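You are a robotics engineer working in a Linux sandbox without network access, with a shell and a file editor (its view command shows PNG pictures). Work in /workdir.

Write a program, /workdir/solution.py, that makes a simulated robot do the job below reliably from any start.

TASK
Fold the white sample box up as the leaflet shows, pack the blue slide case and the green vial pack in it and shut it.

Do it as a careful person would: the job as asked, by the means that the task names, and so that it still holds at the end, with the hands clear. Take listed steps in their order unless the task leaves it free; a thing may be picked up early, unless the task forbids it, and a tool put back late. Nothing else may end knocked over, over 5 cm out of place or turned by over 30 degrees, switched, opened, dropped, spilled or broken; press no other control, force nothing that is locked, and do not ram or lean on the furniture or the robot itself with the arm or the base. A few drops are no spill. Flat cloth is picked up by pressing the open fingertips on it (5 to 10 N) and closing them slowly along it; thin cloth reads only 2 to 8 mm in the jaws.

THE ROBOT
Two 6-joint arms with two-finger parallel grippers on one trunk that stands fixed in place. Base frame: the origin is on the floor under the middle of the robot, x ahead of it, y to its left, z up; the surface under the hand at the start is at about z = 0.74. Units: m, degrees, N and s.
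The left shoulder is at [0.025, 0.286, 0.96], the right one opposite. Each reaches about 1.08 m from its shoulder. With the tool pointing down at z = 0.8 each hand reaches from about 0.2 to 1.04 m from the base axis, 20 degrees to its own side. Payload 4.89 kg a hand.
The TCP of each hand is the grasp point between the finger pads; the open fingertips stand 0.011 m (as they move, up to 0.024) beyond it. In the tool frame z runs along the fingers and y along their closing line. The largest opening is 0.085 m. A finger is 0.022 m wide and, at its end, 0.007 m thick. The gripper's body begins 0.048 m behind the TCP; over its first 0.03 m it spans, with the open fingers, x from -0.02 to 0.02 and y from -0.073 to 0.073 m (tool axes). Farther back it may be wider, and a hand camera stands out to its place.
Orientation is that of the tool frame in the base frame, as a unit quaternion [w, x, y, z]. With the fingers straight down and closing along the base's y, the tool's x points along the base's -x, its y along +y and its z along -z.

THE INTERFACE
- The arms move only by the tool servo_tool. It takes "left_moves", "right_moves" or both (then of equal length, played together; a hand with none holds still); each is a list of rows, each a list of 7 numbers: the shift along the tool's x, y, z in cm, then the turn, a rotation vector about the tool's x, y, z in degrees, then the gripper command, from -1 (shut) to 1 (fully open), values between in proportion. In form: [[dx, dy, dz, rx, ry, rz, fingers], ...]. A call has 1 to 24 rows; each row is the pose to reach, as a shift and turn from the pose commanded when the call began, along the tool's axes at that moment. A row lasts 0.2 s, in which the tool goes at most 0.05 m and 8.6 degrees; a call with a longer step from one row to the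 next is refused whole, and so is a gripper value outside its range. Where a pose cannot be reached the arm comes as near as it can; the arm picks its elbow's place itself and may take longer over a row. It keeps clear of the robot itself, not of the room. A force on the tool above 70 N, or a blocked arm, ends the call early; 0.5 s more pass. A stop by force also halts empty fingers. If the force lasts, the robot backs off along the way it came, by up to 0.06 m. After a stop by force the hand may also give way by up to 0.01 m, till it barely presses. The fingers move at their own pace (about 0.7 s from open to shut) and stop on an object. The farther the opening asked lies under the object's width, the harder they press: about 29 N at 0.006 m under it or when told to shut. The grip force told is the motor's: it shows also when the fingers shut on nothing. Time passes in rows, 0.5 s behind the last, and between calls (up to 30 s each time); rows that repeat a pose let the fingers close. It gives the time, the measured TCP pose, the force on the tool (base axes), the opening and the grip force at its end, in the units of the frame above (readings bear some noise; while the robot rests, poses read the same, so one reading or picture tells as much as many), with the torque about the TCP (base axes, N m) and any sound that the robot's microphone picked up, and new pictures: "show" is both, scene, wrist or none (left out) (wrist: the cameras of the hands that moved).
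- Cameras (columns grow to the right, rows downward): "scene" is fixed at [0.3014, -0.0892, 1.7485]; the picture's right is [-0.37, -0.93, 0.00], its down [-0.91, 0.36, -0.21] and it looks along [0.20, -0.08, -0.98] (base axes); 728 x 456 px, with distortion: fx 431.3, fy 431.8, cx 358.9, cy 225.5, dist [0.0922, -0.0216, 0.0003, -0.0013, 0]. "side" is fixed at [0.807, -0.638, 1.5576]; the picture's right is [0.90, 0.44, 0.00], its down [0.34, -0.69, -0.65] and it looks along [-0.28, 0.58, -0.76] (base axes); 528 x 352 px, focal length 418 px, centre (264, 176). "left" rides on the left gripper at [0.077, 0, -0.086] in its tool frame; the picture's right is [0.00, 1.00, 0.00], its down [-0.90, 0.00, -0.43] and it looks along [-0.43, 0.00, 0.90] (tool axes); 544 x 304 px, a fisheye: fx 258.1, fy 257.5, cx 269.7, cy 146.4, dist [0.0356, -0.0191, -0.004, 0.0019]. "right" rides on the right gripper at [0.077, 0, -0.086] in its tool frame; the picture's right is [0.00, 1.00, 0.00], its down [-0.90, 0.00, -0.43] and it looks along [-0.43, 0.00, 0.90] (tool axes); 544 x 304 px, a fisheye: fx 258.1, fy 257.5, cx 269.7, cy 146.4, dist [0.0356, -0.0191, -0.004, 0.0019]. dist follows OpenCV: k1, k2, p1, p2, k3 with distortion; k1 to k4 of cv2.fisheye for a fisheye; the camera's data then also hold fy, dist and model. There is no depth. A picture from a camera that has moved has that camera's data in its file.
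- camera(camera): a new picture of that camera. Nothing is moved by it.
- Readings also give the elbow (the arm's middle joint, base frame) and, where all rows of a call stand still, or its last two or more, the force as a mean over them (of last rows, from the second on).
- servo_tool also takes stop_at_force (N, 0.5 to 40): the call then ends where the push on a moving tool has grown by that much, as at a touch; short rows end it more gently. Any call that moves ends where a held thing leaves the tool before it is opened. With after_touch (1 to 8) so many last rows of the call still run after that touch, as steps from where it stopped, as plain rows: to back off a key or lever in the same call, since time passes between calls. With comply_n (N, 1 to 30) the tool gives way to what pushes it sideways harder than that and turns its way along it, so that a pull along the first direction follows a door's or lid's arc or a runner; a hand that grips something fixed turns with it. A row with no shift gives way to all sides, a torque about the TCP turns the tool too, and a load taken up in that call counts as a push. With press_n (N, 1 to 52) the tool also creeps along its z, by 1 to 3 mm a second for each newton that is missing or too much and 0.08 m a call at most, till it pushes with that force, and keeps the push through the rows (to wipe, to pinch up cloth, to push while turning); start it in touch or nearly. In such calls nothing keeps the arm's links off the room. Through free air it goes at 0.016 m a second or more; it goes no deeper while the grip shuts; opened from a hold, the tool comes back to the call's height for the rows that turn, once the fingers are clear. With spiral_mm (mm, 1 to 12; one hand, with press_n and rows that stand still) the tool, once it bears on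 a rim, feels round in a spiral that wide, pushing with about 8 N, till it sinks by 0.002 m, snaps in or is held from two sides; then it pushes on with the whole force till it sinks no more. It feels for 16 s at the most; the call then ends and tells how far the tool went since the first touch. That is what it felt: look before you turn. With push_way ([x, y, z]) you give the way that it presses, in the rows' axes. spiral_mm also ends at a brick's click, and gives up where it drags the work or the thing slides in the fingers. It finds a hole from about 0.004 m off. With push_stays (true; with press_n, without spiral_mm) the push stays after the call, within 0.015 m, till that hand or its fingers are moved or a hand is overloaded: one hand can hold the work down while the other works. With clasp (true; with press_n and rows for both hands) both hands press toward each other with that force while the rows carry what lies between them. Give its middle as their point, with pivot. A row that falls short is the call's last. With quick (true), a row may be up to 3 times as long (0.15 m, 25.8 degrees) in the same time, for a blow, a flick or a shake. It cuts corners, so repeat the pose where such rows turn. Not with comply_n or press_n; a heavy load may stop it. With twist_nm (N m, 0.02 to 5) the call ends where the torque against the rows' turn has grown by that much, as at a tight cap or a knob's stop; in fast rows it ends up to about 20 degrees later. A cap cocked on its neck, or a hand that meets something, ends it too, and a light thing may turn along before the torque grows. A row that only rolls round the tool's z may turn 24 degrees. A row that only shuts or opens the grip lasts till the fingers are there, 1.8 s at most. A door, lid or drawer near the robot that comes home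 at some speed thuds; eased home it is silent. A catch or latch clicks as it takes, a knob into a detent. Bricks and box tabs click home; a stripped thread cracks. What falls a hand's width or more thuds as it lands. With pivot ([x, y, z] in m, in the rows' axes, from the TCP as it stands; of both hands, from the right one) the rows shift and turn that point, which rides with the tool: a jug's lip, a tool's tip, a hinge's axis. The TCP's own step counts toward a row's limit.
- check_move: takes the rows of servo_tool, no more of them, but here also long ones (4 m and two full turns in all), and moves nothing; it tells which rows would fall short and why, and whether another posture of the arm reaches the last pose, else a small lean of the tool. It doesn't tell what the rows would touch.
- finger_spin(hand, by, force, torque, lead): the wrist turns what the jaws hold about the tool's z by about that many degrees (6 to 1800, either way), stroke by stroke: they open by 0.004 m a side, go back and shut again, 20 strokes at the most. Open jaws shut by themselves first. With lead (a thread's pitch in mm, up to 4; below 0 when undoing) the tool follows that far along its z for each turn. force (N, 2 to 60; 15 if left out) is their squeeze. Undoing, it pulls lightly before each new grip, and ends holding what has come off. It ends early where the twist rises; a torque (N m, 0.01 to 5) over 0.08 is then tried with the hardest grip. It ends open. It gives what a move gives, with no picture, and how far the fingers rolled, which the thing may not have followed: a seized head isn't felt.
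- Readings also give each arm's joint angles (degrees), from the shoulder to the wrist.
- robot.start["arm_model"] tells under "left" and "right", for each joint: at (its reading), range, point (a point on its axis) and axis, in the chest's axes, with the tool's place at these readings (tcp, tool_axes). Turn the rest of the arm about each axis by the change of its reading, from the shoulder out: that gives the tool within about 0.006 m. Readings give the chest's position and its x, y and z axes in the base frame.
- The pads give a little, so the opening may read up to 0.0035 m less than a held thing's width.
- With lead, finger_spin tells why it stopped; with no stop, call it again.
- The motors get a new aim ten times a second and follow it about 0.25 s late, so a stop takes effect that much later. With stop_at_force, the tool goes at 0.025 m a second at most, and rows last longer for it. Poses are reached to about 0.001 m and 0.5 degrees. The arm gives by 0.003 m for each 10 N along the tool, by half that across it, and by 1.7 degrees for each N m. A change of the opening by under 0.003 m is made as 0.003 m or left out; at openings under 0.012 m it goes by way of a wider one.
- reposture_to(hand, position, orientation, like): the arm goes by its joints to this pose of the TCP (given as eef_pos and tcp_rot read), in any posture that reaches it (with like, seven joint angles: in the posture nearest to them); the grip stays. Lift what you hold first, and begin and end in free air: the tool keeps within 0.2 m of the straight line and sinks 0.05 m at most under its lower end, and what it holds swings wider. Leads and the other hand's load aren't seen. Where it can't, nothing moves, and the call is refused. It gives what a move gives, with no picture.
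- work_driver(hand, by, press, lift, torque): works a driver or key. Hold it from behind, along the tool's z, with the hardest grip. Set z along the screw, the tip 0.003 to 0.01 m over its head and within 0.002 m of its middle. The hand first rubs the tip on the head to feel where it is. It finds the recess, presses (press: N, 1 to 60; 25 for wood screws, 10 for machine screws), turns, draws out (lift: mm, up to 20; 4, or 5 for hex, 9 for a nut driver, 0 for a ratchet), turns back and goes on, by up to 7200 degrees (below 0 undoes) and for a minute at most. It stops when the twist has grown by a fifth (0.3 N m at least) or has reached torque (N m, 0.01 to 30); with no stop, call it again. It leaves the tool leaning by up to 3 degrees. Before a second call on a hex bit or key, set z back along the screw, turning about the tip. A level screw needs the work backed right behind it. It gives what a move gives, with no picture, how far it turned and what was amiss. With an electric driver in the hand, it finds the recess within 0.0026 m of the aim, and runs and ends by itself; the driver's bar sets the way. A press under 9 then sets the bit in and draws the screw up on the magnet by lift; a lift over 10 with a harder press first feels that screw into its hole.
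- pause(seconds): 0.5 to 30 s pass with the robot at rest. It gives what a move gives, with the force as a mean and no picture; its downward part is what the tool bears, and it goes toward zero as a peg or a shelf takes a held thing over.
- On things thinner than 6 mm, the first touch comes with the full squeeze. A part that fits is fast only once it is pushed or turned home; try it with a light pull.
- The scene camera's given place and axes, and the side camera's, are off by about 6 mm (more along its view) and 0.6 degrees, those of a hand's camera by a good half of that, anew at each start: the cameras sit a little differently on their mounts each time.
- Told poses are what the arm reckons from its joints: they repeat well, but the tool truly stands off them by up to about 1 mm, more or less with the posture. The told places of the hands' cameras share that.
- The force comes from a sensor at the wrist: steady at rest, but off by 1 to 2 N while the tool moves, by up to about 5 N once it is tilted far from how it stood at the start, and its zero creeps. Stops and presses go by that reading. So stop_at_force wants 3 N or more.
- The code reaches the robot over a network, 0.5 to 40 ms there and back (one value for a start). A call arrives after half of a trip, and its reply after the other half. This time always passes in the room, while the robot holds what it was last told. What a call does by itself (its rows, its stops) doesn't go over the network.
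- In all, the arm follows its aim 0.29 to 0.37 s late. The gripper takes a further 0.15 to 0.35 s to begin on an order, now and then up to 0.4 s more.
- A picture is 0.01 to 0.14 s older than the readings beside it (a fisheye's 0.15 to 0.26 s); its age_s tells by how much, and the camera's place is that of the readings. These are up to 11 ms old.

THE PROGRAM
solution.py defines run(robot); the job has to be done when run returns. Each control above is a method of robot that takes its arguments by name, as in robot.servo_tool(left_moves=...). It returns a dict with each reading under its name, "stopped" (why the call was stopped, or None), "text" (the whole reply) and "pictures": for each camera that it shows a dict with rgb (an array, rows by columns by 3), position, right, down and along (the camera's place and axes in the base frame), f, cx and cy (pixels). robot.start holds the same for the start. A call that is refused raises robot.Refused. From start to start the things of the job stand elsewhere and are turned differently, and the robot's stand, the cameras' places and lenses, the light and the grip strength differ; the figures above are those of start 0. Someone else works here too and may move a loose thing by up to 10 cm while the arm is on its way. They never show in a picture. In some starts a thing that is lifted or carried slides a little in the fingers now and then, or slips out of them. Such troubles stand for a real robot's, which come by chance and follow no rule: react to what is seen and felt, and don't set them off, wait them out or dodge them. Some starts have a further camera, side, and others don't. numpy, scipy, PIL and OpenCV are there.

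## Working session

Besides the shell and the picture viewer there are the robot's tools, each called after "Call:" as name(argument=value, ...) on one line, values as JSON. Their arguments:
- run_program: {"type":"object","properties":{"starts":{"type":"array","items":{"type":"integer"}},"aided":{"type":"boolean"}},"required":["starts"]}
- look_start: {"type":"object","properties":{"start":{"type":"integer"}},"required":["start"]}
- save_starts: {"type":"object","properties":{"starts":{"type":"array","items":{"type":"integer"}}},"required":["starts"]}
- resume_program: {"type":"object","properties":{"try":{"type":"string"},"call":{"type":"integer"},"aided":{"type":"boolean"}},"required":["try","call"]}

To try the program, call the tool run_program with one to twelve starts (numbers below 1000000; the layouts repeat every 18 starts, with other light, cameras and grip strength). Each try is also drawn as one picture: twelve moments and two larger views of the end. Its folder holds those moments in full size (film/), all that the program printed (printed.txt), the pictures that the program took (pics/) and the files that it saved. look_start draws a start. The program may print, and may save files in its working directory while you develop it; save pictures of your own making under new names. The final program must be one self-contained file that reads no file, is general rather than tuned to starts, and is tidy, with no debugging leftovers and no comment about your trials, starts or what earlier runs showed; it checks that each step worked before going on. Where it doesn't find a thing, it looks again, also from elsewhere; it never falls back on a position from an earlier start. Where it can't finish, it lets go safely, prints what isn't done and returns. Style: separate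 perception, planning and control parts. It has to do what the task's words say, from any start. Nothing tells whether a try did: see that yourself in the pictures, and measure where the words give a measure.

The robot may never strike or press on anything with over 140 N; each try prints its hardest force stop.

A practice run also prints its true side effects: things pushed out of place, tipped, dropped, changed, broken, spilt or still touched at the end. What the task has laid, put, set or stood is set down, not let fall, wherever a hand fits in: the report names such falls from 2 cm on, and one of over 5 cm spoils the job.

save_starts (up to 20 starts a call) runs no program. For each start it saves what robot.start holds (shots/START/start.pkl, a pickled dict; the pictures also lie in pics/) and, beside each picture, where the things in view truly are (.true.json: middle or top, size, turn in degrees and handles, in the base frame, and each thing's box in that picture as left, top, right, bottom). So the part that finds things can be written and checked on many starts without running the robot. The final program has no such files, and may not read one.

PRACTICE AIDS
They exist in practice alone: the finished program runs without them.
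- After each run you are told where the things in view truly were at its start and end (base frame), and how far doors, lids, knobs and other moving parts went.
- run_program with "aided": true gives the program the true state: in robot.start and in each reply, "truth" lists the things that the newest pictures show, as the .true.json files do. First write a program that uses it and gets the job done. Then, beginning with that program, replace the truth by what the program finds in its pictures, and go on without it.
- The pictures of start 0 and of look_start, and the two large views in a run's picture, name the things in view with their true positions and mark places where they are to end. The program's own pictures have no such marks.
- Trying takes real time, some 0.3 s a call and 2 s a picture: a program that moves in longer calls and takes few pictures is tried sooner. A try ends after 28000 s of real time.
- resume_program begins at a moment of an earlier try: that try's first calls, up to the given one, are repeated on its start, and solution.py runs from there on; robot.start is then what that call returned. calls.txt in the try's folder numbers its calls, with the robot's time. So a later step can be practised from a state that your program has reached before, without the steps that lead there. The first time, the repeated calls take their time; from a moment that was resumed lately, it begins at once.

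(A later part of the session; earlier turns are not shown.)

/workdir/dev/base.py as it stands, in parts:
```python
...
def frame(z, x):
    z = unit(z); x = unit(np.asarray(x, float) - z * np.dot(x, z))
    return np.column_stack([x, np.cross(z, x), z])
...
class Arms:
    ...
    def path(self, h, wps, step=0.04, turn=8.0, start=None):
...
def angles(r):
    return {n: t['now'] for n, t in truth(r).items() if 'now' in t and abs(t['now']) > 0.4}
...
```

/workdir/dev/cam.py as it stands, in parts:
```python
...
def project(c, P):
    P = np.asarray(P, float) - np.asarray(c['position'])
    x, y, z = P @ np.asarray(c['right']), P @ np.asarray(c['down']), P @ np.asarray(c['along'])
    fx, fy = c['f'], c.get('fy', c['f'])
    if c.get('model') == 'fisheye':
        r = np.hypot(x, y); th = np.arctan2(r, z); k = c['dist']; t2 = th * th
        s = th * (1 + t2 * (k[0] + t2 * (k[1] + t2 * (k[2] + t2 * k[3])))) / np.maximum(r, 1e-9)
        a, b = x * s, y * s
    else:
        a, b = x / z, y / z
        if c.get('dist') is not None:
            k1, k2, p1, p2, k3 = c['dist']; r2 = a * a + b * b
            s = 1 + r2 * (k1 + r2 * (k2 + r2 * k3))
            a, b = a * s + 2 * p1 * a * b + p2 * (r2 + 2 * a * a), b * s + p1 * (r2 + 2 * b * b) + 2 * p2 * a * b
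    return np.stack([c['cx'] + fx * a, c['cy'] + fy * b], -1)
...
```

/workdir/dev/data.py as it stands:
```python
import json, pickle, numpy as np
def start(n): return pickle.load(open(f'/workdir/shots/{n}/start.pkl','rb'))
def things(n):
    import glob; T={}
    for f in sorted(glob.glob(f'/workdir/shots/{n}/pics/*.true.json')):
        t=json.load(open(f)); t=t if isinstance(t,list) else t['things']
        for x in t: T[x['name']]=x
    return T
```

View /workdir/dev/a.png

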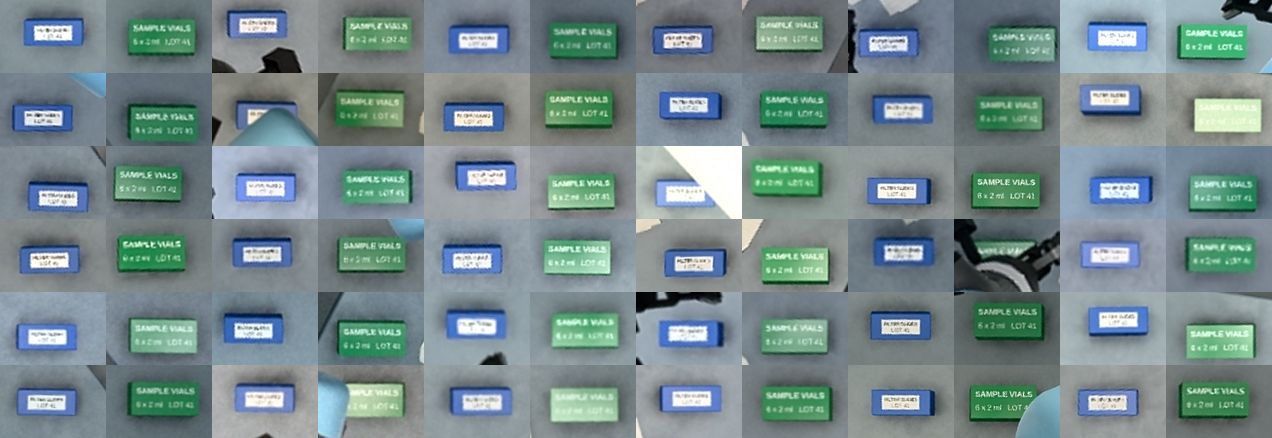

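```bash
mkdir -p /workdir/src && cd /workdir/src && cat > a_geometry.py <<'EOF'
"""Folds the white sample box, packs the slide case and the vial pack in it and shuts it.

Lengths are in mm, angles in degrees, forces in N. In the box's own frame u points from the
middle of the base toward the lid, v to the left of that and z up from the table.
"""
from dataclasses import dataclass

import cv2
import numpy as np
from scipy.optimize import least_squares
from scipy.spatial.transform import Rotation

# ----------------------------------------------------------------------------- geometry

UP = np.array([0., 0., 1.])
TABLE = 740.
CARD = 3.


class Failed(Exception):
    """A step did not work, even when it was tried again."""


def cos_sin(angle):
    return np.array([np.cos(np.radians(angle)), np.sin(np.radians(angle))])


def heading(angle):
    return np.array([*cos_sin(angle), 0.])


def turned(axis, angle):
    return Rotation.from_rotvec(np.asarray(axis, float) * angle, degrees=True).as_matrix()


def wrapped(angle, period=360):
    return (angle + period / 2) % period - period / 2


@dataclass
class Frame:
    """Where a thing lies: its middle, its direction and the height of its underside."""
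    x: float
    y: float
    yaw: float
    z: float = TABLE

    @property
    def origin(self):
        return np.array([self.x, self.y, self.z])

    @property
    def axes(self):
        return turned(UP, self.yaw)

    def world(self, points):
        return self.origin + np.asarray(points, float) @ self.axes.T

    def local(self, points):
        return (np.asarray(points, float) - self.origin) @ self.axes

    def pose(self, point, axes, opening=0.):
        return self.world(point), self.axes @ axes, opening

    def moved(self, u, v, turn=0., rise=0.):
        x, y, z = self.world((u, v, rise))
        return Frame(x, y, self.yaw + turn, z)


def prism(outline, height):
    """The lower and the upper ring of corners of a flat convex solid."""
    return np.array([[(*corner, z) for corner in outline] for z in (0., height)])


def strip(near, near_half, far, far_half):
    return [(near, -near_half), (far, -far_half), (far, far_half), (near, near_half)]


def blank_panels():
    """The die cut: for each panel its parent, a point of its crease, its way out and its outline."""
    panels = {
        'base': (None, (0, 0), 0, strip(-71.8, 81.4, 71.6, 81.4)),
        'front wall': ('base', (-71.8, 0), 180, strip(-71.8, 82.5, -119.8, 82.5)),
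        'wall top': ('front wall', (-119.8, 0), 180, strip(-119.8, 79, -126.3, 79)),
        'inner wall': ('wall top', (-126.3, 0), 180, strip(-126.3, 78.5, -173, 76)),
        'back wall': ('base', (71.6, 0), 0, strip(71.6, 80, 119.5, 80)),
        'lid': ('back wall', (119.5, 0), 0, strip(119.5, 77.1, 252.6, 77.1)),
        'flap': ('lid', (252.6, 0), 0, strip(252.6, 70.5, 292.5, 60.5)),
    }
    left_half = {
        'side': ('base', (0, 81.4), 90, [(-68.3, 81.4), (68.1, 81.4), (68.1, 130), (-68.3, 130)]),
        'front ear': ('side', (-68.3, 0), 180, [(-68.3, 84), (-68.3, 128.3), (-108, 128.3), (-128, 118), (-128, 84)]),
        'back ear': ('side', (68.1, 0), 0, [(68.1, 84), (68.1, 128.3), (104, 128.3), (124, 117.5), (124, 84)]),
        'wing': ('lid', (0, 77.1), 90, [(126, 77.1), (133, 92), (150, 105), (171, 117), (231, 117), (246, 77.1)]),
        'tab': ('inner wall', (-173, 0), 180, [(-173, 28), (-173, 62), (-175.8, 62), (-175.8, 28)]),
    }
    for side, sign in SIDES.items():
        for name, (parent, (u, v), out, outline) in left_half.items():
            parent = f'{side} {parent}' if parent in left_half else parent
            panels[f'{side} {name}'] = (parent, (u, sign * v), sign * out, [(a, sign * b) for a, b in outline])
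    return panels


SIDES = {'left': 1, 'right': -1}
PANELS = blank_panels()


def box_solids(folds):
    """The panels in the box's frame, with the creases at the given angles."""
    solids = {}
    for name, (_, _, _, outline) in PANELS.items():
        corners, panel = prism(outline, CARD), name
        while panel:
            parent, crease, out, _ = PANELS[panel]
            crease = np.array([*crease, CARD / 2])
            corners = crease + (corners - crease) @ turned(np.cross(heading(out), UP), folds.get(panel, 0)).T
            panel = parent
        solids[name] = corners
    return solids


@dataclass(frozen=True)
class Item:
    name: str
    colour: str
    length: float
    width: float
    height: float
    packed_v: float

    @property
    def solids(self):
        return {self.name: prism(strip(-self.length / 2, self.width / 2, self.length / 2, self.width / 2), self.height)}


ITEMS = (Item('blue slide case', 'blue', 89, 39, 18, -33), Item('green vial pack', 'green', 100, 50, 18, 23))

EOF
cat > b_perception.py <<'EOF'

# ----------------------------------------------------------------------------- perception


def pixels_of(picture, rays):
    """Pixel coordinates of rays that are given in the camera's own axes."""
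    x, y, z = np.moveaxis(rays, -1, 0)
    dist = picture.get('dist')
    if picture.get('model') == 'fisheye':
        radius = np.maximum(np.hypot(x, y), 1e-9)
        angle = np.minimum(np.arctan2(radius, z), 1.4)
        scale = angle * np.polyval([*dist[::-1], 1], angle ** 2) / radius
        a, b = x * scale, y * scale
    else:
        a, b = np.clip([x / np.maximum(z, 1e-9), y / np.maximum(z, 1e-9)], -1.2, 1.2)
        if dist is not None:
            k1, k2, p1, p2, k3 = dist
            r2 = a * a + b * b
            scale = np.polyval([k3, k2, k1, 1], r2)
            a, b = (a * scale + 2 * p1 * a * b + p2 * (r2 + 2 * a * a),
                    b * scale + 2 * p2 * a * b + p1 * (r2 + 2 * b * b))
    columns = picture['cx'] + picture['f'] * a
    rows = picture['cy'] + picture.get('fy', picture['f']) * b
    return columns.astype(np.float32), rows.astype(np.float32)


class View:
    """A picture redrawn as a map of the table's plane; columns run along x, rows along y.

    A mount is a camera's error: a shift and a rotation vector, both in its own axes.
    """

    def __init__(self, name, picture, mount, middle, half, cell):
        self.name, self.cell = name, cell
        axes = np.column_stack([picture['right'], picture['down'], picture['along']])
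        self.eye = np.asarray(picture['position']) * 1000 + axes @ mount[:3]
        self.axes = axes @ turned(mount[3:], 1)
        self.corner = np.asarray(middle[:2], float) - half
        steps = np.arange(0, 2 * half, cell)
        self.x, self.y = np.meshgrid(self.corner[0] + steps, self.corner[1] + steps)
        rays = (np.dstack([self.x, self.y, np.full_like(self.x, TABLE)]) - self.eye) @ self.axes
        self.rgb = cv2.remap(picture['rgb'].astype(np.float32), *pixels_of(picture, rays), cv2.INTER_LINEAR)
        red, green, blue = np.moveaxis(np.log(self.rgb + 8), -1, 0)
        self.seen = cv2.erode((self.rgb.max(-1) > 45).astype(np.uint8), np.ones((3, 3))) > 0
        self.tones = {'bright': red, 'warm': red - blue, 'blue': blue - green, 'green': green - (red + blue) / 2}

    def project(self, points, mount=np.zeros(6)):
        """Where points in space appear on the table's plane."""
        rays = ((points - self.eye) @ self.axes - mount[:3]) @ turned(mount[3:], 1) @ self.axes.T
        return self.eye[:2] + rays[..., :2] * (TABLE - self.eye[2]) / rays[..., 2:]

    def sample(self, image, places):
        cells = ((places - self.corner) / self.cell).astype(np.float32).reshape(len(places), -1, 2)
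        return cv2.remap(image.astype(np.float32), cells, None, cv2.INTER_LINEAR).reshape(places.shape[:-1])

    def silhouette(self, solids, frame, mount=np.zeros(6)):
        mask = np.zeros(self.x.shape, np.uint8)
        for corners in solids.values():
            cells = (self.project(frame.world(corners.reshape(-1, 3)), mount) - self.corner) / self.cell
            cv2.fillConvexPoly(mask, cv2.convexHull(np.round(cells * 16).astype(np.int32)), 1, shift=4)
        return mask

    def outline(self, solids, frame, mount=np.zeros(6)):
        """Points of the solids' edges that lie on their silhouette, with their outward normals."""
        mask = self.silhouette(solids, frame, mount)
        points, normals = [], []
        for corners in solids.values():
            for ring, other in (corners, corners[::-1]):
                flat, opposite = (self.project(frame.world(r), mount) for r in (ring, other))
                for i in range(len(ring)):
                    along = flat[i] - flat[i - 1]
                    normal = np.array([along[1], -along[0]]) / max(np.linalg.norm(along), 1e-9)
                    normal *= np.sign(normal @ (flat[i] - flat.mean(0)))
                    count = int(np.linalg.norm(along) / 6)
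                    if normal @ (flat[i] - opposite[i]) >= 0:
                        points += [ring[i - 1] + (ring[i] - ring[i - 1]) * (k + .5) / count for k in range(count)]
                        normals += [normal] * count
        points, normals = np.array(points), np.array(normals)
        places = self.project(frame.world(points), mount)
        outside = places[:, None] + normals[:, None] * (self.cell * 2 + np.array([0., 2., 4.]))[:, None]
        free = self.sample(mask, outside).max(1) < .1
        return points[free], places[free], normals[free]

    def edges(self, image, places, normals, reach):
        """For each place, the distance along its normal to the best step down in the image, and its height."""
        span = 3
        offsets = np.arange(-reach - span * self.cell, reach + (span + .5) * self.cell, self.cell)
        lines = places[:, None] + normals[:, None] * offsets[:, None]
        kernel = np.array([[.5, .8, 1, 0, -1, -.8, -.5]]) / 2.3
        steps = cv2.filter2D(self.sample(image, lines), -1, kernel)[:, span:-span]
        steps *= cv2.erode(self.sample(self.seen, lines), np.ones((1, 2 * span + 1)))[:, span:-span] > .99
        best = np.argmax(steps[:, 1:-1], 1) + 1
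        before, peak, after = (steps[np.arange(len(best)), best + k] for k in (-1, 0, 1))
        shift = np.clip((after - before) / np.maximum(2 * (2 * peak - before - after), 1e-6), -1, 1)
        return offsets[span + best] + shift * self.cell, peak * (peak >= np.maximum(before, after))

    def likeness(self, colour):
        """How much each cell looks like card, or like the blue or the green item."""
        if colour == 'card':
            return (self.tones['bright'] + 2 * self.tones['warm']) / .8
        tone = self.tones[colour] - np.median(self.tones[colour][self.seen])
        return np.tanh(tone / {'blue': .35, 'green': .2}[colour])


def fit_outline(views, solids, colour, frame, reaches, calibrate=False):
    """Lays the solids' outline on the edges in the views.

    Returns the frame, the share of the visible outline that met an edge and the cameras' mounts.
    """
    names = sorted({view.name for view in views})
    images = [view.likeness(colour) for view in views]
    spread = np.tile([4, 4, 4, .4, .4, .4], len(names))

    def unpack(values):
        mounts = values[3:].reshape(-1, 6) if calibrate else np.zeros((len(names), 6))
        return Frame(*values[:3], frame.z), dict(zip(names, mounts))

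    def misses(values):
        guess, mounts = unpack(values)
        return np.concatenate([np.sum((view.project(guess.world(points), mounts[view.name]) - edges) * normals, 1) / view.cell
                               for view, points, edges, normals in matches] + [values[3:] / spread[:len(values) - 3]])

    values = np.array([frame.x, frame.y, frame.yaw] + [0.] * len(spread) * calibrate)
    for reach in reaches:
        guess, mounts = unpack(values)
        matches, visible = [], 0
        for view, image in zip(views, images):
            points, places, normals = view.outline(solids, guess, mounts[view.name])
            if len(points):
                offsets, heights = view.edges(image, places, normals, max(reach, 2 * view.cell))
                good = heights > .15
                visible += np.sum(view.sample(view.seen, places) > .99)
                matches.append((view, points[good], (places + normals * offsets[:, None])[good], normals[good]))
        if sum(len(match[1]) for match in matches) < 12:
            return frame, 0., unpack(values * 0)[1]
        values = least_squares(misses, values, loss='cauchy', f_scale=max(reach / 4 / views[0].cell, .7), x_scale='jac').x
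    guess, mounts = unpack(values)
    return guess, np.sum(np.abs(misses(values)) < 1.5) / max(visible, 20), mounts


def search_outline(view, solids, image, yaws, near, z=TABLE):
    """The frame in which the solids' silhouette best covers what is high in the image, and a score up to 1."""
    best = (-1., None)
    ring = np.ones((2 * int(12 / view.cell) + 1,) * 2)
    for yaw in yaws:
        mask = view.silhouette(solids, Frame(near[0], near[1], yaw, z))
        rim = cv2.dilate(mask, ring) - mask
        column, row, width, height = cv2.boundingRect(rim)
        template = (mask / mask.sum() - rim / rim.sum())[row:row + height, column:column + width]
        scores = cv2.matchTemplate(image.astype(np.float32), template.astype(np.float32), cv2.TM_CCORR)
        _, score, _, (found_column, found_row) = cv2.minMaxLoc(scores)
        if score > best[0]:
            shift = np.array([found_column - column, found_row - row]) * view.cell
            best = score, Frame(near[0] + shift[0], near[1] + shift[1], yaw, z)
    return best[1], best[0]


def card_map(view):
    """0 on the bare table, 1 on white card."""
    middle = view.seen & (np.abs(view.x - 600) < 250) & (np.abs(view.y) < 480)
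    bright = view.tones['bright']
    table, card = np.percentile(bright[middle], [40, 95])
    return np.clip((bright - table) / (card - table), 0, 1)


def item_map(view, item):
    """0 on the table and on card, 1 on the item with its label filled in."""
    strong = np.clip(view.likeness(item.colour) * 2 - {'blue': .5, 'green': .3}[item.colour], 0, 1) * view.seen
    size = 2 * int(16 / view.cell) + 1
    return cv2.morphologyEx(cv2.blur(strong, (3, 3)), cv2.MORPH_CLOSE, cv2.getStructuringElement(cv2.MORPH_ELLIPSE, (size, size)))

EOF
cat > ../dev/t1.py <<'EOF'
import sys,time; sys.path.insert(0,'/workdir/dev')
exec(open('/workdir/src/a_geometry.py').read()+open('/workdir/src/b_perception.py').read())
from data import *
for n in range(36):
    T=things(n); c=start(n)['pictures']['scene']; t0=time.time()
    v=View('scene',c,np.zeros(6),(550,0),720,4); v2=View('scene',c,np.zeros(6),(550,0),720,2)
    S=box_solids({})
    f,s=search_outline(v,S,card_map(v),range(-180,180,5),(550,0))
    g,q,_=fit_outline([v2],S,'card',f,(12,6,4))
    b=T['white sample box']; o=f"{n} box s{s:.2f} q{q:.2f} err {g.x-b['centre'][0]*1000:.0f} {g.y-b['centre'][1]*1000:.0f} {wrapped(g.yaw-b['yaw']-90):.1f}"
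    for it in ITEMS:
        f,s=search_outline(v,it.solids,item_map(v,it),range(0,180,10),(550,0))
        g,q,_=fit_outline([v2],it.solids,it.colour,f,(10,5,4))
        b=T.get(it.name)
        o+=f" | {it.colour} s{s:.2f} q{q:.2f}"+(f" err {g.x-b['centre'][0]*1000:.0f} {g.y-b['centre'][1]*1000:.0f} {wrapped(g.yaw-b['yaw'],180):.1f}" if b else '')
    print(o,f'{time.time()-t0:.1f}s')
EOF
python3 ../dev/t1.py
```

```text
0 box s0.85 q1.00 err -1 -4 -0.5 | blue s0.71 q1.00 err 0 -6 0.1 | green s0.79 q0.52 err 3 -4 0.5 0.9s
1 box s0.83 q0.80 err 1 -13 -0.6 | blue s0.69 q1.00 err 5 -20 0.5 | green s0.79 q0.65 err 2 -12 -4.7 0.9s
2 box s0.76 q0.97 err 0 5 -0.3 | blue s0.68 q1.00 err 0 6 0.2 | green s0.81 q0.50 err 3 2 -0.3 0.8s
3 box s0.75 q0.96 err 13 -0 0.3 | blue s0.70 q1.00 err 12 1 0.7 | green s0.82 q0.52 err 8 -1 0.4 0.8s
4 box s0.80 q0.99 err 21 11 0.5 | blue s0.65 q0.98 err 17 12 0.6 | green s0.79 q0.51 err 25 11 -0.1 0.8s
5 box s0.88 q0.99 err -5 3 -0.7 | blue s0.70 q1.00 err -3 5 -0.7 | green s0.82 q1.00 err -9 4 -0.6 1.0s
6 box s0.74 q0.99 err -6 -20 -0.5 | blue s0.70 q1.00 err -6 -19 0.1 | green s0.77 q0.50 err -8 -26 -0.9 0.8s
7 box s0.68 q0.73 err 4 1 -1.0 | blue s0.45 q0.61 err 8 6 -1.5 | green s0.79 q0.46 err -7 -2 2.2 1.0s
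8 box s0.82 q0.72 err 9 2 -0.5 | blue s0.72 q1.00 err 14 4 -0.0 | green s0.79 q0.52 err 6 -5 -0.2 0.7s
9 box s0.87 q1.00 err 6 -1 -0.4 | blue s0.72 q1.00 err 9 -1 -0.0 | green s0.81 q0.83 err 6 -0 -0.4 0.8s
10 box s0.74 q1.00 err 0 4 0.4 | blue s0.70 q1.00 err 0 3 0.1 | green s0.81 q0.52 err 3 5 0.2 1.1s
11 box s0.79 q0.78 err 5 15 0.5 | blue s0.75 q1.00 err 8 19 -0.0 | green s0.54 q0.50 err 8 16 0.2 1.1s
12 box s0.80 q0.97 err 4 18 -1.2 | blue s0.73 q0.88 err 8 24 -1.6 | green s0.79 q0.65 err 1 15 -1.2 1.1s
13 box s0.76 q1.00 err 3 7 0.4 | blue s0.63 q1.00 err 3 8 -0.3 | green s0.82 q0.60 err 6 7 0.5 1.2s
14 box s0.74 q1.00 err -13 7 0.8 | blue s0.71 q1.00 err -14 8 0.6 | green s0.83 q0.54 err -9 4 1.7 1.2s
15 box s0.82 q0.99 err 8 -18 -0.4 | blue s0.53 q0.80 err 7 -18 -0.8 | green s0.80 q0.52 err 3 -19 -0.5 1.0s
16 box s0.80 q0.80 err -8 9 0.1 | blue s0.70 q1.00 err -8 12 -1.0 | green s0.83 q0.56 err -11 2 -0.0 1.0s
17 box s0.85 q1.00 err -13 5 -0.3 | blue s0.71 q1.00 err -12 7 0.1 | green s0.83 q0.52 err -11 3 0.5 1.0s
18 box s0.85 q0.94 err 11 5 0.2 | blue s0.69 q1.00 err 8 6 0.8 | green s0.79 q0.50 err 13 7 0.2 1.0s
19 box s0.80 q1.00 err 3 -3 -0.4 | blue s0.71 q1.00 err 4 -4 0.3 | green s0.75 q0.72 err 5 -1 -2.6 0.9s
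20 box s0.78 q0.97 err 10 5 -0.3 | blue s0.69 q1.00 err 10 6 0.1 | green s0.81 q0.46 err 7 6 -1.7 1.0s
21 box s0.80 q0.99 err -3 12 -0.0 | blue s0.74 q1.00 err -1 13 0.1 | green s0.84 q0.83 err -2 11 0.2 1.0s
22 box s0.85 q0.75 err -3 -5 0.6 | blue s0.67 q0.88 err -1 -4 -0.1 | green s0.42 q0.00 err -526 527 -56.0 1.1s
23 box s0.77 q0.93 err 4 -4 -0.2 | blue s0.56 q1.00 err 4 -4 0.6 | green s0.80 q0.56 err 7 -3 0.3 1.1s
24 box s0.79 q1.00 err -1 -15 -0.6 | blue s0.68 q0.93 err -0 -16 0.4 | green s0.84 q0.58 err -4 -14 -0.9 0.9s
25 box s0.80 q0.99 err 10 -16 -0.3 | blue s0.72 q1.00 err 12 -15 -1.0 | green s0.78 q0.50 err 11 -15 -0.2 0.9s
26 box s0.85 q1.00 err -2 -1 -0.2 | blue s0.69 q0.98 err -1 -3 -0.4 | green s0.82 q0.50 err 1 -2 0.5 1.1s
27 box s0.85 q1.00 err -6 7 -0.2 | blue s0.74 q1.00 err -5 5 0.8 | green s0.83 q0.52 err -4 8 0.0 1.2s
28 box s0.76 q0.50 err 1 -11 0.1 | blue s0.72 q0.85 err -1 -4 -0.1 | green s0.75 q0.54 err -2 -14 -4.3 1.2s
29 box s0.78 q0.81 err 16 4 1.0 | blue s0.73 q1.00 err 15 6 1.0 | green s0.82 q0.50 err 21 1 0.6 1.2s
30 box s0.77 q1.00 err 8 -7 -0.5 | blue s0.67 q1.00 err 9 -6 -0.9 | green s0.79 q0.50 err 4 -11 -0.8 1.2s
31 box s0.84 q0.97 err 0 -4 0.1 | blue s0.67 q1.00 err 1 -4 -0.7 | green s0.67 q0.52 err -4 -3 -0.9 1.1s
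32 box s0.73 q0.72 err -6 4 0.4 | blue s0.69 q1.00 err -3 7 0.5 | green s0.76 q0.50 err -8 -3 1.0 1.3s
33 box s0.82 q0.96 err 0 4 0.2 | blue s0.69 q1.00 err -1 5 0.7 | green s0.83 q0.52 err 1 -3 0.1 1.1s
34 box s0.80 q1.00 err 0 4 0.3 | blue s0.68 q1.00 err 1 2 0.0 | green s0.69 q0.84 err 3 6 0.2 1.0s
35 box s0.84 q0.99 err 8 4 -0.0 | blue s0.71 q1.00 err 8 5 -0.1 | green s0.80 q0.50 err 5 2 0.1 1.0s
```

```bash
cd /workdir/src && python3 - <<'EOF'
s=open('b_perception.py').read()
a=s.index("        red, green, blue = np.moveaxis(np.log"); b=s.index("    def project(self")
s=s[:a]+'''        self.seen = cv2.erode((self.rgb.max(-1) > 45).astype(np.uint8), np.ones((3, 3))) > 0

    def tone(self, colour):
        """How much each cell looks like card, or like the blue or the green item."""
        tone = self.rgb @ np.float32(TONES[colour])
        usual = np.median(self.rgb[self.seen], 0) if self.seen.any() else np.ones(3)
        return (tone - usual @ TONES[colour]) / usual.mean()

'''+s[b:]
a=s.index("    def likeness(self"); b=s.index("def fit_outline")
s=s[:a].rstrip()+"\n\n\n"+s[b:]
s=s.replace("view.likeness(colour)","view.tone(colour)")
s=s.replace('''def pixels_of(''','''TONES = {'card': (3., 0., -2.), 'blue': (0., -3., 3.), 'green': (-3., 6., -3.)}


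def pixels_of(''',1).replace("perception\n\n\nTONES","perception\n\nTONES")
s=s.replace("bright = view.tones['bright']","bright = view.rgb[..., 0]")
a=s.index("    strong = np.clip(view.likeness"); b=s.index("    size = 2 * int(16")
s=s[:a]+"    strong = np.clip(view.tone(item.colour) * 2.5 - .5, 0, 1) * view.seen\n"+s[b:]
open('b_perception.py','w').write(s)
EOF
python3 ../dev/t1.py | cut -c1-140
```

```text
0 box s0.85 q1.00 err -1 -4 -0.5 | blue s0.79 q1.00 err 1 -5 0.1 | green s0.81 q1.00 err -0 -4 -0.2 1.4s
1 box s0.83 q0.64 err -0 -14 -0.2 | blue s0.79 q0.85 err 6 -20 0.6 | green s0.80 q1.00 err 2 -12 -0.4 1.3s
2 box s0.76 q0.98 err 1 5 -0.3 | blue s0.80 q1.00 err 1 7 1.3 | green s0.82 q1.00 err 1 4 -0.5 1.0s
3 box s0.74 q0.99 err 13 -0 0.3 | blue s0.79 q1.00 err 12 2 0.6 | green s0.83 q1.00 err 12 -1 0.3 0.9s
4 box s0.80 q1.00 err 21 11 0.5 | blue s0.79 q0.93 err 20 12 0.8 | green s0.80 q1.00 err 22 11 0.2 1.2s
5 box s0.88 q0.99 err -5 3 -0.8 | blue s0.75 q1.00 err -3 5 -0.5 | green s0.82 q0.98 err -9 4 -0.5 1.1s
6 box s0.73 q0.99 err -6 -20 -0.5 | blue s0.76 q1.00 err -6 -19 -0.0 | green s0.79 q1.00 err -8 -22 -0.9 1.2s
7 box s0.67 q0.79 err 3 0 -1.0 | blue s0.49 q0.61 err 9 8 -1.6 | green s0.81 q1.00 err -3 -1 -1.4 1.3s
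8 box s0.83 q0.75 err 9 2 -0.4 | blue s0.77 q1.00 err 15 5 -0.1 | green s0.81 q1.00 err 9 -2 0.3 1.2s
9 box s0.86 q1.00 err 6 -1 -0.4 | blue s0.79 q0.85 err 9 -2 -0.4 | green s0.82 q0.85 err 4 -1 0.2 1.1s
10 box s0.75 q1.00 err -0 4 0.4 | blue s0.80 q0.95 err 1 4 1.7 | green s0.82 q1.00 err 0 4 -0.4 1.4s
11 box s0.79 q0.82 err 6 15 0.5 | blue s0.79 q1.00 err 8 19 -0.3 | green s0.81 q1.00 err 6 13 -0.2 1.1s
12 box s0.79 q0.99 err 4 18 -1.3 | blue s0.80 q1.00 err 9 24 -1.7 | green s0.80 q0.97 err -1 17 -1.5 1.1s
13 box s0.78 q1.00 err 3 7 0.4 | blue s0.76 q1.00 err 3 9 -0.4 | green s0.82 q1.00 err 4 7 0.3 1.1s
14 box s0.76 q1.00 err -14 7 0.8 | blue s0.78 q0.85 err -13 9 3.7 | green s0.83 q1.00 err -10 6 0.8 1.0s
15 box s0.83 q1.00 err 8 -18 -0.4 | blue s0.63 q0.80 err 8 -17 0.1 | green s0.82 q1.00 err 6 -20 -1.0 1.1s
16 box s0.80 q0.94 err -8 6 0.1 | blue s0.76 q1.00 err -7 13 -0.1 | green s0.83 q1.00 err -9 4 -0.5 1.0s
17 box s0.85 q0.99 err -13 5 -0.3 | blue s0.79 q0.85 err -10 9 0.0 | green s0.84 q1.00 err -13 2 0.1 1.0s
18 box s0.85 q0.96 err 10 5 0.2 | blue s0.77 q1.00 err 8 6 1.0 | green s0.80 q1.00 err 13 3 0.5 1.2s
19 box s0.80 q1.00 err 3 -3 -0.4 | blue s0.79 q0.95 err 4 -3 1.9 | green s0.77 q0.96 err 4 -2 0.2 1.1s
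20 box s0.79 q0.97 err 10 5 -0.3 | blue s0.79 q0.93 err 10 7 -1.8 | green s0.82 q1.00 err 9 5 -0.8 1.1s
21 box s0.81 q0.99 err -3 12 -0.0 | blue s0.78 q1.00 err -1 14 0.4 | green s0.84 q1.00 err -4 11 -0.4 1.1s
22 box s0.85 q0.77 err -3 -5 0.5 | blue s0.78 q1.00 err -2 -4 0.4 | green s0.36 q0.38 err -205 -194 42.0 1.3s
23 box s0.77 q0.93 err 3 -4 -0.1 | blue s0.77 q1.00 err 4 -4 0.4 | green s0.80 q1.00 err 4 -4 -0.0 1.3s
24 box s0.78 q1.00 err -1 -15 -0.6 | blue s0.75 q1.00 err -1 -15 -0.3 | green s0.85 q1.00 err -2 -13 -0.7 1.3s
25 box s0.78 q1.00 err 10 -16 -0.3 | blue s0.78 q0.73 err 13 -14 -5.5 | green s0.81 q1.00 err 9 -14 -1.1 1.1s
26 box s0.85 q0.89 err -3 -1 -0.2 | blue s0.76 q0.88 err -0 -3 2.5 | green s0.83 q1.00 err -2 0 0.2 1.4s
27 box s0.83 q1.00 err -5 7 -0.2 | blue s0.80 q0.83 err -3 11 0.3 | green s0.83 q1.00 err -6 8 -0.2 1.4s
28 box s0.76 q0.67 err 1 -10 -0.3 | blue s0.79 q1.00 err -2 -2 -0.2 | green s0.77 q1.00 err -5 -14 -0.4 1.3s
29 box s0.79 q0.86 err 17 4 1.0 | blue s0.78 q0.95 err 15 7 1.8 | green s0.82 q1.00 err 19 3 0.3 1.3s
30 box s0.77 q1.00 err 8 -7 -0.6 | blue s0.76 q1.00 err 9 -6 -0.9 | green s0.80 q1.00 err 7 -9 -0.7 1.4s
31 box s0.84 q0.97 err 0 -4 0.1 | blue s0.79 q1.00 err 2 -3 -0.4 | green s0.70 q0.81 err -1 -4 -0.4 1.5s
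32 box s0.74 q0.77 err -6 3 0.4 | blue s0.79 q1.00 err -2 7 0.6 | green s0.83 q1.00 err -4 0 0.6 1.4s
33 box s0.83 q1.00 err 1 4 0.3 | blue s0.75 q1.00 err -1 6 0.5 | green s0.83 q1.00 err 2 0 -0.0 1.3s
34 box s0.80 q1.00 err 0 5 0.4 | blue s0.74 q0.85 err 0 1 -0.1 | green s0.69 q0.78 err 2 5 -0.6 1.4s
35 box s0.84 q1.00 err 8 4 -0.1 | blue s0.76 q1.00 err 9 5 0.1 | green s0.82 q1.00 err 8 2 0.1 1.4s
```

```bash
cd /workdir/src && cat >> b_perception.py <<'EOF'

@dataclass
class Survey:
    """What lies where on the table, and how far the free surface goes toward and away from the robot."""
    blank: Frame
    items: dict
    near: float
    far: float


def table_near_edge(view, blank):
    """The x of the long edge that crosses the map between the robot and the blank."""
    band = np.abs(view.y[:, 0]) < 450
    smooth = cv2.GaussianBlur(view.rgb, (0, 0), 1.)[band]
    change = np.linalg.norm(smooth[:, 4:] - smooth[:, :-4], axis=2)
    strength, x = np.percentile(change, 40, axis=0), view.x[0, 2:-2]
    middle = blank.world(BLANK_MIDDLE)[0]
    plain = np.median(strength[np.abs(x - middle) < 100])
    edges = x[(strength > 2.5 * plain) & (x < middle - 100) & (x > 150)]
    return edges.max() if len(edges) else outline_of(box_solids({}), blank)[:, 0].min()


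def leaflet_near_edge(view, blank):
    """The smallest x of the large white board that stands behind the blank."""
    blank_area = cv2.dilate(view.silhouette(box_solids({}), blank), np.ones((7, 7)))
    white = (card_map(view) > .6) & (blank_area == 0) & (view.x > blank.x) & (np.abs(view.y) < 480)
    white = cv2.morphologyEx(white.astype(np.uint8), cv2.MORPH_CLOSE, np.ones((3, 3)))
    _, _, blobs, _ = cv2.connectedComponentsWithStats(cv2.morphologyEx(white, cv2.MORPH_OPEN, np.ones((3, 3))))
    boards = [view.x[0, left] for left, _, width, _, area in blobs[1:]
              if area * view.cell ** 2 > 6000 and view.x[0, left + width - 1] > 750]
    return min(boards, default=outline_of(box_solids({}), blank)[:, 0].max() + 80)


class Eyes:
    """Takes pictures and finds the things in them."""

    def __init__(self, robot):
        self.robot = robot
        self.mounts = {name: np.zeros(6) for name in ('scene', 'left', 'right')}

    def take(self, camera):
        return self.robot.camera(camera=camera)['pictures'][camera]

    def view(self, camera, picture, middle=(550, 0), half=720, cell=4):
        return View(camera, picture, self.mounts[camera], middle, half, cell)

    def survey(self):
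        picture = self.take('scene')
        view = self.view('scene', picture)
        blank, score = search_outline(view, box_solids({}), card_map(view), range(-180, 180, 5), (550, 0))
        if score < .5:
            return None
        blank = fit_outline([self.view('scene', picture, blank.origin, 380, 2)], box_solids({}), 'card', blank, (12, 6, 4))[0]
        items = {item: self.find_item(item, 'scene', picture) for item in ITEMS}
        return Survey(blank, items, table_near_edge(view, blank), leaflet_near_edge(view, blank))

    def find_item(self, item, camera, picture, near=(550, 0), half=720, z=TABLE):
        """The frame of an item that lies flat at that height, or None."""
        coarse, fine = (4, 2) if camera == 'scene' else (2, 1)
        view = self.view(camera, picture, near, half, coarse)
        frame, score = search_outline(view, item.solids, item_map(view, item), range(0, 180, 10), near, z)
        if score < .5:
            return None
        frame, share, _ = fit_outline([self.view(camera, picture, frame.origin, 150, fine)], item.solids, item.colour, frame, (10, 5, 3))
        return frame if share > .45 else None

    def calibrate(self, pictures, blank):
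        """Finds the flat blank and the cameras' mounting errors together; pictures are (camera, picture) pairs."""
        views = [self.view(camera, picture, blank.world(BLANK_MIDDLE), 320, 2 if camera == 'scene' else 1) for camera, picture in pictures]
        blank, share, mounts = fit_outline(views, box_solids({}), 'card', blank, (30, 16, 8, 4, 3), calibrate=True)
        if share < .6:
            return None
        self.mounts = {name: mount + mounts.get(name, 0) for name, mount in self.mounts.items()}
        return blank

    def find_box(self, camera, picture, guess, folds):
        """The box's frame, given about where it is and how it is folded, or None."""
        view = self.view(camera, picture, guess.world(BLANK_MIDDLE), 320, 1)
        frame, share, _ = fit_outline([view], box_solids(folds), 'card', guess, (12, 6, 3))
        return frame if share > .4 else None

EOF
python3 - <<'EOF'
s=open('a_geometry.py').read()
s=s.replace("PANELS = blank_panels()\n","PANELS = blank_panels()\nBLANK_MIDDLE = (58, 0, 0)\n")
s=s.replace('''@dataclass(frozen=True)
class Item''','''def outline_of(solids, frame):
    """The corners of the solids, seen from above."""
    return frame.world(np.vstack([corners.reshape(-1, 3) for corners in solids.values()]))[:, :2]


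@dataclass(frozen=True)
class Item''')
s=s.replace("18, -33)","18, -34)").replace("18, 23)","18, 26)")
open('a_geometry.py','w').write(s)
EOF
cat > c_planning.py <<'EOF'

# ----------------------------------------------------------------------------- planning

WORK_YAW = -90.
WORK_Y = 10.


def tool(camera, lean=0., toward=None):
    """Tool axes with the fingers down and the camera toward a heading; the top leans that way or another."""
    x = heading(camera)
    upright = np.column_stack([x, np.cross(-UP, x), -UP])
    return turned(np.cross(UP, heading(camera if toward is None else toward)), lean) @ upright


def wrist_heading(direction):
    """Of a direction and its opposite, the one that puts the camera on the robot's side of the hand."""
    return 180 + wrapped(direction - 180, 180)


def nearer_hand(frame):
    return 'left' if frame.y > 0 else 'right'


def work_place(survey):
    """Where the blank is folded: lid to the right, with room for the hands before the edge and the leaflet."""
    nearest, farthest = survey.near + 165, survey.far - 230
    return Frame(np.clip(540, nearest, farthest) if nearest < farthest else (nearest + farthest) / 2, WORK_Y, WORK_YAW)


def is_at(frame, place):
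    return abs(frame.x - place.x) < 18 and abs(frame.y - place.y) < 30 and abs(wrapped(frame.yaw - place.yaw)) < 5


def slide_path(survey, place):
    """The frames that the blank goes through to its place, keeping off the leaflet."""
    blank, solids = survey.blank, box_solids({})
    start, end = blank.world(BLANK_MIDDLE), place.world(BLANK_MIDDLE)
    turn = wrapped(place.yaw - blank.yaw)
    path = []
    for part in np.linspace(0, 1, 25):
        x, y, _ = start + (end - start) * part
        frame = Frame(x, y, blank.yaw + turn * part).moved(-BLANK_MIDDLE[0], 0)
        frame.x -= max(0, outline_of(solids, frame)[:, 0].max() - survey.far + 30) * min(1, part * 12)
        path.append(frame)
    return path


def needed_areas(survey, place):
    """Convex areas that the blank sweeps on its way and that the hands need around its place."""
    hulls = [outline_of(box_solids({}), frame) for frame in slide_path(survey, place)]
    for room in (strip(-225, 90, -140, 155), strip(-140, 155, 260, 155), strip(260, 155, 330, 60), strip(330, 45, 480, 45)):
        hulls.append(place.world([(u, v, 0) for u, v in room])[:, :2])
    return [cv2.convexHull(hull.astype(np.float32)) for hull in hulls]


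def clearance(item, frame, areas):
    rim = [(u * item.length / 2, v * item.width / 2, 0) for u in (-1, 0, 1) for v in (-1, 1)]
    return min(-cv2.pointPolygonTest(area, (x, y), True) for area in areas for x, y, _ in frame.world(rim))


def parking_place(item, survey, areas):
    """The nearest spot where the item is out of the way and can be picked up again."""
    frame = survey.items[item]
    others = [cv2.convexHull(outline_of(other.solids, at).astype(np.float32))
              for other, at in survey.items.items() if other != item and at]
    spots = [Frame(x, y, frame.yaw) for x in np.arange(max(survey.near + 80, 360), survey.far - 90, 15)
             for y in np.arange(200, 441, 15) * np.sign(frame.y)]
    spots.sort(key=lambda spot: np.linalg.norm(spot.origin - frame.origin))
    return max(spots, key=lambda spot: min(clearance(item, spot, areas), clearance(item, spot, others or areas) - 10, 30))


class Crease:
    """Poses of the shut fingers in the plane across a crease, given by their leading corner.

    r runs outward from the crease and z up from the table. A lean tips the hand outward.
    """

    def __init__(self, box, point, out, length, camera):
        self.box, self.length, self.axes = box, length, tool(camera)
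        self.point, self.out = np.array([*point, 0.]), heading(out)

    def at(self, r, z, lean=0., opening=0.):
        tilt = turned(np.cross(UP, self.out), lean)
        return self.box.pose(self.point + self.out * r + UP * z + FINGER_HALF * tilt @ self.out, tilt @ self.axes, opening)

    def behind(self, angle, radius, drop=0., lean=0.):
        """The corner on the back of the panel when that is folded to the angle."""
        c, s = cos_sin(angle)
        return self.at(radius * c + CARD / 2 * s, CARD / 2 * (1 - c) + radius * s - drop, lean)

    def place_of(self, tip):
        offset = self.box.local(tip) - self.point
        return offset @ self.out - FINGER_HALF, offset[2]

    def along(self, force, angle):
        c, s = cos_sin(angle)
        return force @ self.box.axes @ (self.out * c + UP * s)


def ear_pose(box, end, side, angle, z=14., gap=0.):
    """The shut fingers behind an ear; end is -1 for the front and 1 for the back."""
    c, s = cos_sin(angle)
    along, normal = np.array([end * c, -side * s, 0]), np.array([end * s, side * c, 0])
    thickness = FINGER_HALF * abs(c) + 16 * abs(s)
    return box.pose(np.array([end * 68.3, side * 82.5, z]) + along * 40 + normal * (CARD / 2 + thickness + gap), tool(-90))


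def straddle(box, first, second, v=0.):
    """The open hand with its two fingertips' inner edges at these (u, z) points."""
    first, second = np.array(first, float), np.array(second, float)
    (u, z), (du, dz) = (first + second) / 2, second - first
    lean = np.degrees(np.arctan2(dz, abs(du)))
    return box.pose((u, v, z), tool(-90, lean, 180 if du > 0 else 0), np.hypot(du, dz))


def behind_lid(wall, lid, radius, flap=None):
    """(r, z) from the back wall's crease of a point on the outside of the lid, or of its flap."""
    point, angle = np.array([0, CARD / 2]) + 47.9 * cos_sin(wall), wall + lid
    if flap is not None:
        point, angle = point + 133.1 * cos_sin(angle), angle + flap
    return point + radius * cos_sin(angle) + CARD / 2 * cos_sin(angle - 90)


def on_lid(slope, radius=55):
    """(u, z) of a point on top of the lid when the back wall stands and the lid is open by that slope."""
    r, z = behind_lid(90, 90 - slope, radius)
    return 71.3 + r, z

EOF
cat > d_control.py <<'EOF'

# ----------------------------------------------------------------------------- control

FINGER_HALF = 11.
WIDE = 85.


class Slipped(Failed):
    """What a hand carried has left it."""


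def finger_reach(opening):
    """How far the fingertips stand beyond the tool's centre point."""
    return np.sqrt(57.15 ** 2 - (opening / 2 - 5.5) ** 2) - 33.2


class Hands:
    """Moves the arms. A pose is (point between the fingertips, tool axes, opening)."""

    def __init__(self, robot):
        self.robot, self.reading = robot, robot.start
        self.aim = {hand: self.tcp(hand) for hand in SIDES}
        self.opening = {hand: min(WIDE, self.width(hand)) for hand in SIDES}
        self.zero = {hand: np.zeros(3) for hand in SIDES}
        self.adrift = set()

    def tcp(self, hand):
        w, x, y, z = self.reading[f'{hand}_tcp_rot']
        return np.array(self.reading[f'{hand}_eef_pos']) * 1000, Rotation.from_quat([x, y, z, w]).as_matrix()

    def tip(self, hand):
        point, axes = self.tcp(hand)
        return point + axes[:, 2] * finger_reach(self.opening[hand])

    def pose(self, hand):
        point, axes = self.aim[hand]
        return point + axes[:, 2] * finger_reach(self.opening[hand]), axes, self.opening[hand]

    def width(self, hand):
        return self.reading[f'{hand}_width'] * 1000

    def force(self, hand):
        return np.array(self.reading[f'{hand}_contact_force']) - self.zero[hand]

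    def tare(self, hand):
        self.zero[hand] = self.zero[hand] + self.force(hand)

    def heard(self, sound):
        return self.reading['text'].partition('heard')[2].count(sound)

    def wait(self, seconds):
        self.reading = self.robot.pause(seconds=seconds)

    def between(self, hand, poses, step, turn):
        """The poses, with more between them so that none is farther than a step from the last."""
        path = [self.pose(hand)]
        for point, axes, opening in poses:
            legs = [(point, axes)]
            first, last = (np.degrees(np.arctan2(a[1, 0], a[0, 0])) % 360 for a in (path[-1][1], axes))
            if abs(last - first) > 120:
                legs.insert(0, ((path[-1][0] + point) / 2, tool((first + last) / 2)))
            for end, end_axes in legs:
                start, start_axes, _ = path[-1]
                spin = Rotation.from_matrix(start_axes.T @ end_axes).as_rotvec(degrees=True)
                count = int(np.ceil(max(np.linalg.norm(end - start) / step, np.linalg.norm(spin) / turn, .01) - 1e-6))
                path += [(start + (end - start) * k / count, start_axes @ turned(spin, k / count), opening)
                         for k in range(1, count + 1)]
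        return path[1:]

    def rows(self, hand, path):
        start, start_axes = self.aim[hand]
        rows = []
        for point, axes, opening in path:
            point = point - axes[:, 2] * finger_reach(opening)
            spin = Rotation.from_matrix(start_axes.T @ axes).as_rotvec(degrees=True)
            rows.append([float(value) for value in (*(point - start) @ start_axes / 10, *spin, 2 * opening / WIDE - 1)])
            self.aim[hand], self.opening[hand] = (point, axes), opening
        return rows

    def play(self, paths, **options):
        """Runs the paths together. Returns why they were stopped, or None."""
        count = max(map(len, paths.values()))
        for first in range(0, count, 24):
            moves = {f'{hand}_moves': self.rows(hand, (path + path[-1:] * count)[first:min(first + 24, count)])
                     for hand, path in paths.items()}
            self.reading = self.robot.servo_tool(**moves, **options)
            stopped = self.reading['stopped']
            for hand in paths:
                gap = np.linalg.norm(self.tcp(hand)[0] - self.aim[hand][0])
                if gap > 22 and not (stopped or options or hand in self.adrift):
                    stopped = f'the {hand} hand fell short'
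                if stopped or 'press_n' in options or gap > 22:
                    self.aim[hand] = self.tcp(hand)
                    self.adrift.add(hand)
                elif np.linalg.norm(self.force(hand)) < 2.5 and (hand in self.adrift or gap > 2):
                    self.aim[hand] = self.tcp(hand)
                    self.adrift.discard(hand)
            if stopped:
                return stopped
        return None

    def go(self, hand, *poses, step=35., turn=8., rest=0, **options):
        path = self.between(hand, poses, step, turn)
        stopped = self.play({hand: path + path[-1:] * rest}, **options)
        if stopped:
            raise (Slipped if 'held thing' in stopped else Failed)(stopped)

    def go_on(self, hand, *poses, **options):
        """Like go, for open fingers between which card comes and goes."""
        for pose in poses:
            for _ in range(4):
                try:
                    self.go(hand, pose, **options)
                    break
                except Slipped:
                    continue

    def go_both(self, poses):
        stopped = self.play({hand: self.between(hand, path, 35., 8.) for hand, path in poses.items()})
        if stopped:
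            raise Failed(stopped)

    def feel(self, hand, pose, newtons):
        """Goes slowly toward the pose; tells whether something was met."""
        return bool(self.play({hand: self.between(hand, [pose], 35., 8.)}, stop_at_force=newtons))

    def lift(self, hand, rise):
        """Goes straight up into free air, from a press too."""
        point, axes, opening = self.pose(hand)
        self.go_on(hand, (point + UP * rise, axes, opening), rest=1)
        self.aim[hand] = self.tcp(hand)
        self.adrift.discard(hand)

    def grip(self, hand, opening):
        """Changes the opening while the wrist stays where it is."""
        point, axes = self.aim[hand]
        self.go_on(hand, (point + axes[:, 2] * finger_reach(opening), axes, opening), rest=3)

    def press(self, hand, newtons, *poses, stays=True, **options):
        """Presses straight down, on the spot or all along the poses."""
        way = [float(value) for value in -UP @ self.aim[hand][1]]
        self.go(hand, *poses or [self.pose(hand)], rest=0 if poses else 4,
                press_n=newtons, push_way=way, push_stays=stays, **options)

EOF
cat > e_job.py <<'EOF'

# ----------------------------------------------------------------------------- the job


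def both(panel, angle):
    return {f'{side} {panel}': angle for side in SIDES}


class Job:
    """The steps of the job; box and folds tell where the box is and how far its creases are folded."""

    def __init__(self, robot):
        self.hands, self.eyes = Hands(robot), Eyes(robot)
        self.box, self.folds, self.packed = None, {}, {}

    def steps(self):
        return [('make room for the blank', self.make_room),
                ('measure the blank', self.measure_blank),
                ('fold the sides up', self.fold_sides),
                ('fold the front ears in', self.fold_front_ears),
                ('raise the front wall', self.raise_front_wall),
                ('roll the inner wall in and click its tabs home', self.lock_front_wall),
                ('fold the back ears in', self.fold_back_ears),
                ("crease the lid's wings and flap", self.crease_lid),
                ('raise the back wall and the lid', self.raise_lid),
                ('pack the slide case and the vial pack', self.pack),
                ('shut the lid', self.shut_lid)]

    # Looking

    def step_aside(self, *hands):
        """Takes the hands up and out of the scene camera's way."""
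        paths = {}
        for hand in hands or SIDES:
            point, axes, opening = self.hands.pose(hand)
            above = np.array([point[0], point[1], max(point[2], TABLE + 200)])
            paths[hand] = [(above, axes, opening), (np.array([400, 520 * SIDES[hand], TABLE + 250]), tool(180), 0.)]
        self.hands.go_both(paths)

    def picture_from(self, hand, *poses):
        self.hands.go(hand, *poses, rest=2)
        return self.eyes.take(hand)

    def look(self, hand, point, camera, lean=0.):
        """Finds the box anew with a hand's camera."""
        picture = self.picture_from(hand, self.box.pose(point, tool(camera, lean)))
        box = self.eyes.find_box(hand, picture, self.box, self.folds)
        if box is None:
            raise Failed('the box is not where it was')
        self.box = box

    # Making room

    def make_room(self):
        hands, place = self.hands, None
        for _ in range(8):
            self.step_aside()
            survey = self.eyes.survey()
            if survey is None:
                continue
            place = place or work_place(survey)
            areas = needed_areas(survey, place)
            in_the_way = [item for item, frame in survey.items.items() if frame and clearance(item, frame, areas) < 8]
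            for item in in_the_way:
                spot = parking_place(item, survey, areas)
                self.move_item(item, survey.items[item], spot, 35)
                survey.items[item] = spot
            if in_the_way:
                continue
            if is_at(survey.blank, place):
                self.box = survey.blank
                return
            self.slide_blank(slide_path(survey, place))
        raise Failed('the blank could not be brought to a place with room around it')

    def slide_blank(self, path):
        """Wipes the blank along the table under the open fingertips."""
        hand = nearer_hand(path[0].moved(BLANK_MIDDLE[0], 0))
        camera = 180 - path[len(path) // 2].yaw

        def pose(frame, z):
            return frame.pose((BLANK_MIDDLE[0], 0, z), tool(camera), WIDE)

        self.hands.go(hand, pose(path[0], 120), pose(path[0], 14))
        if not self.hands.feel(hand, pose(path[0], -5), 4):
            raise Failed('the table was not felt under the blank')
        z = self.hands.pose(hand)[0][2] - TABLE
        self.hands.press(hand, 7, stays=False)
        z = self.hands.pose(hand)[0][2] - TABLE
        self.hands.press(hand, 7, *[pose(frame, z) for frame in path[1:]], stays=False, step=20.)
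        self.hands.lift(hand, 60)

    def measure_blank(self):
        pictures = [('scene', self.eyes.take('scene'))]
        for hand, cameras in (('right', (180, -90, 0)), ('left', (0, -90, 180))):
            pictures += [(hand, self.picture_from(hand, self.box.pose((40, 0, 200), tool(camera)))) for camera in cameras]
            if hand == 'right':
                self.hands.go(hand, self.box.pose((380, 0, 200), tool(0, 35)))
        box = self.eyes.calibrate(pictures, self.box)
        if box is None:
            raise Failed('the blank was not recognised from near by')
        self.box = box

    # Carrying

    def pick(self, hand, item, frame):
        """Grips the item; tells whether it is in the fingers."""
        hands = self.hands
        opening = item.width + 26

        def pose(z):
            return frame.pose((0, 0, z), tool(wrist_heading(frame.yaw) - frame.yaw), opening)

        picture = self.picture_from(hand, pose(200), pose(80))
        frame = self.eyes.find_item(item, hand, picture, frame.origin, 200, frame.z)
        if frame is None:
            return False
        hands.go(hand, pose(60), pose(item.height + 10))
        if hands.feel(hand, pose(item.height - 7), 6):
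            hands.lift(hand, 60)
            return False
        hands.grip(hand, item.width - 7)
        return abs(hands.width(hand) - item.width + 1) < 4

    def move_item(self, item, frame, target, rise, camera=None):
        hands, hand = self.hands, nearer_hand(frame)
        if not self.pick(hand, item, frame):
            raise Failed(f'the {item.name} was not gripped')
        point, axes, opening = hands.pose(hand)
        grip_z = point[2] - frame.z
        end_axes = tool(wrist_heading(target.yaw) if camera is None else camera)
        hands.go(hand, (point + UP * rise, axes, opening), (target.origin + UP * (grip_z + rise), end_axes, opening))
        hands.go(hand, (target.origin + UP * (grip_z + 8), end_axes, opening))
        hands.feel(hand, (target.origin + UP * (grip_z - 4), end_axes, opening), 4)
        hands.grip(hand, item.width + 6)
        hands.lift(hand, 80)

    # Folding

    def hold(self, hand, u, toward, lean, newtons):
        """Pins the box to the table with the shut fingers."""
        axes = tool(toward, lean)
        self.hands.go(hand, self.box.pose((u, 0, 90), axes), self.box.pose((u, 0, CARD + 10), axes))
        self.hands.press(hand, newtons)

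    def pry(self, hand, crease, angles, push=13.):
        """Lifts a flat panel by pushing on its edge, so that a finger will fit under it."""
        hands, length = self.hands, crease.length
        hands.go(hand, crease.at(length + 7, 70), crease.at(length + 7, 5))
        hands.tare(hand)
        for _ in range(3):
            hands.feel(hand, crease.at(length + 7, -4), 3)
            floor = crease.place_of(hands.tip(hand))[1] - .3
            if floor < 1.2:
                break
        r = length + 1
        for _ in range(9):
            hands.go(hand, crease.at(r, floor), step=3., rest=1)
            force = crease.along(hands.force(hand), 0)
            if force > push - 2:
                break
            r -= np.clip((push - force) * .33, .7, 3.5)
        else:
            raise Failed("the panel's edge was not felt")
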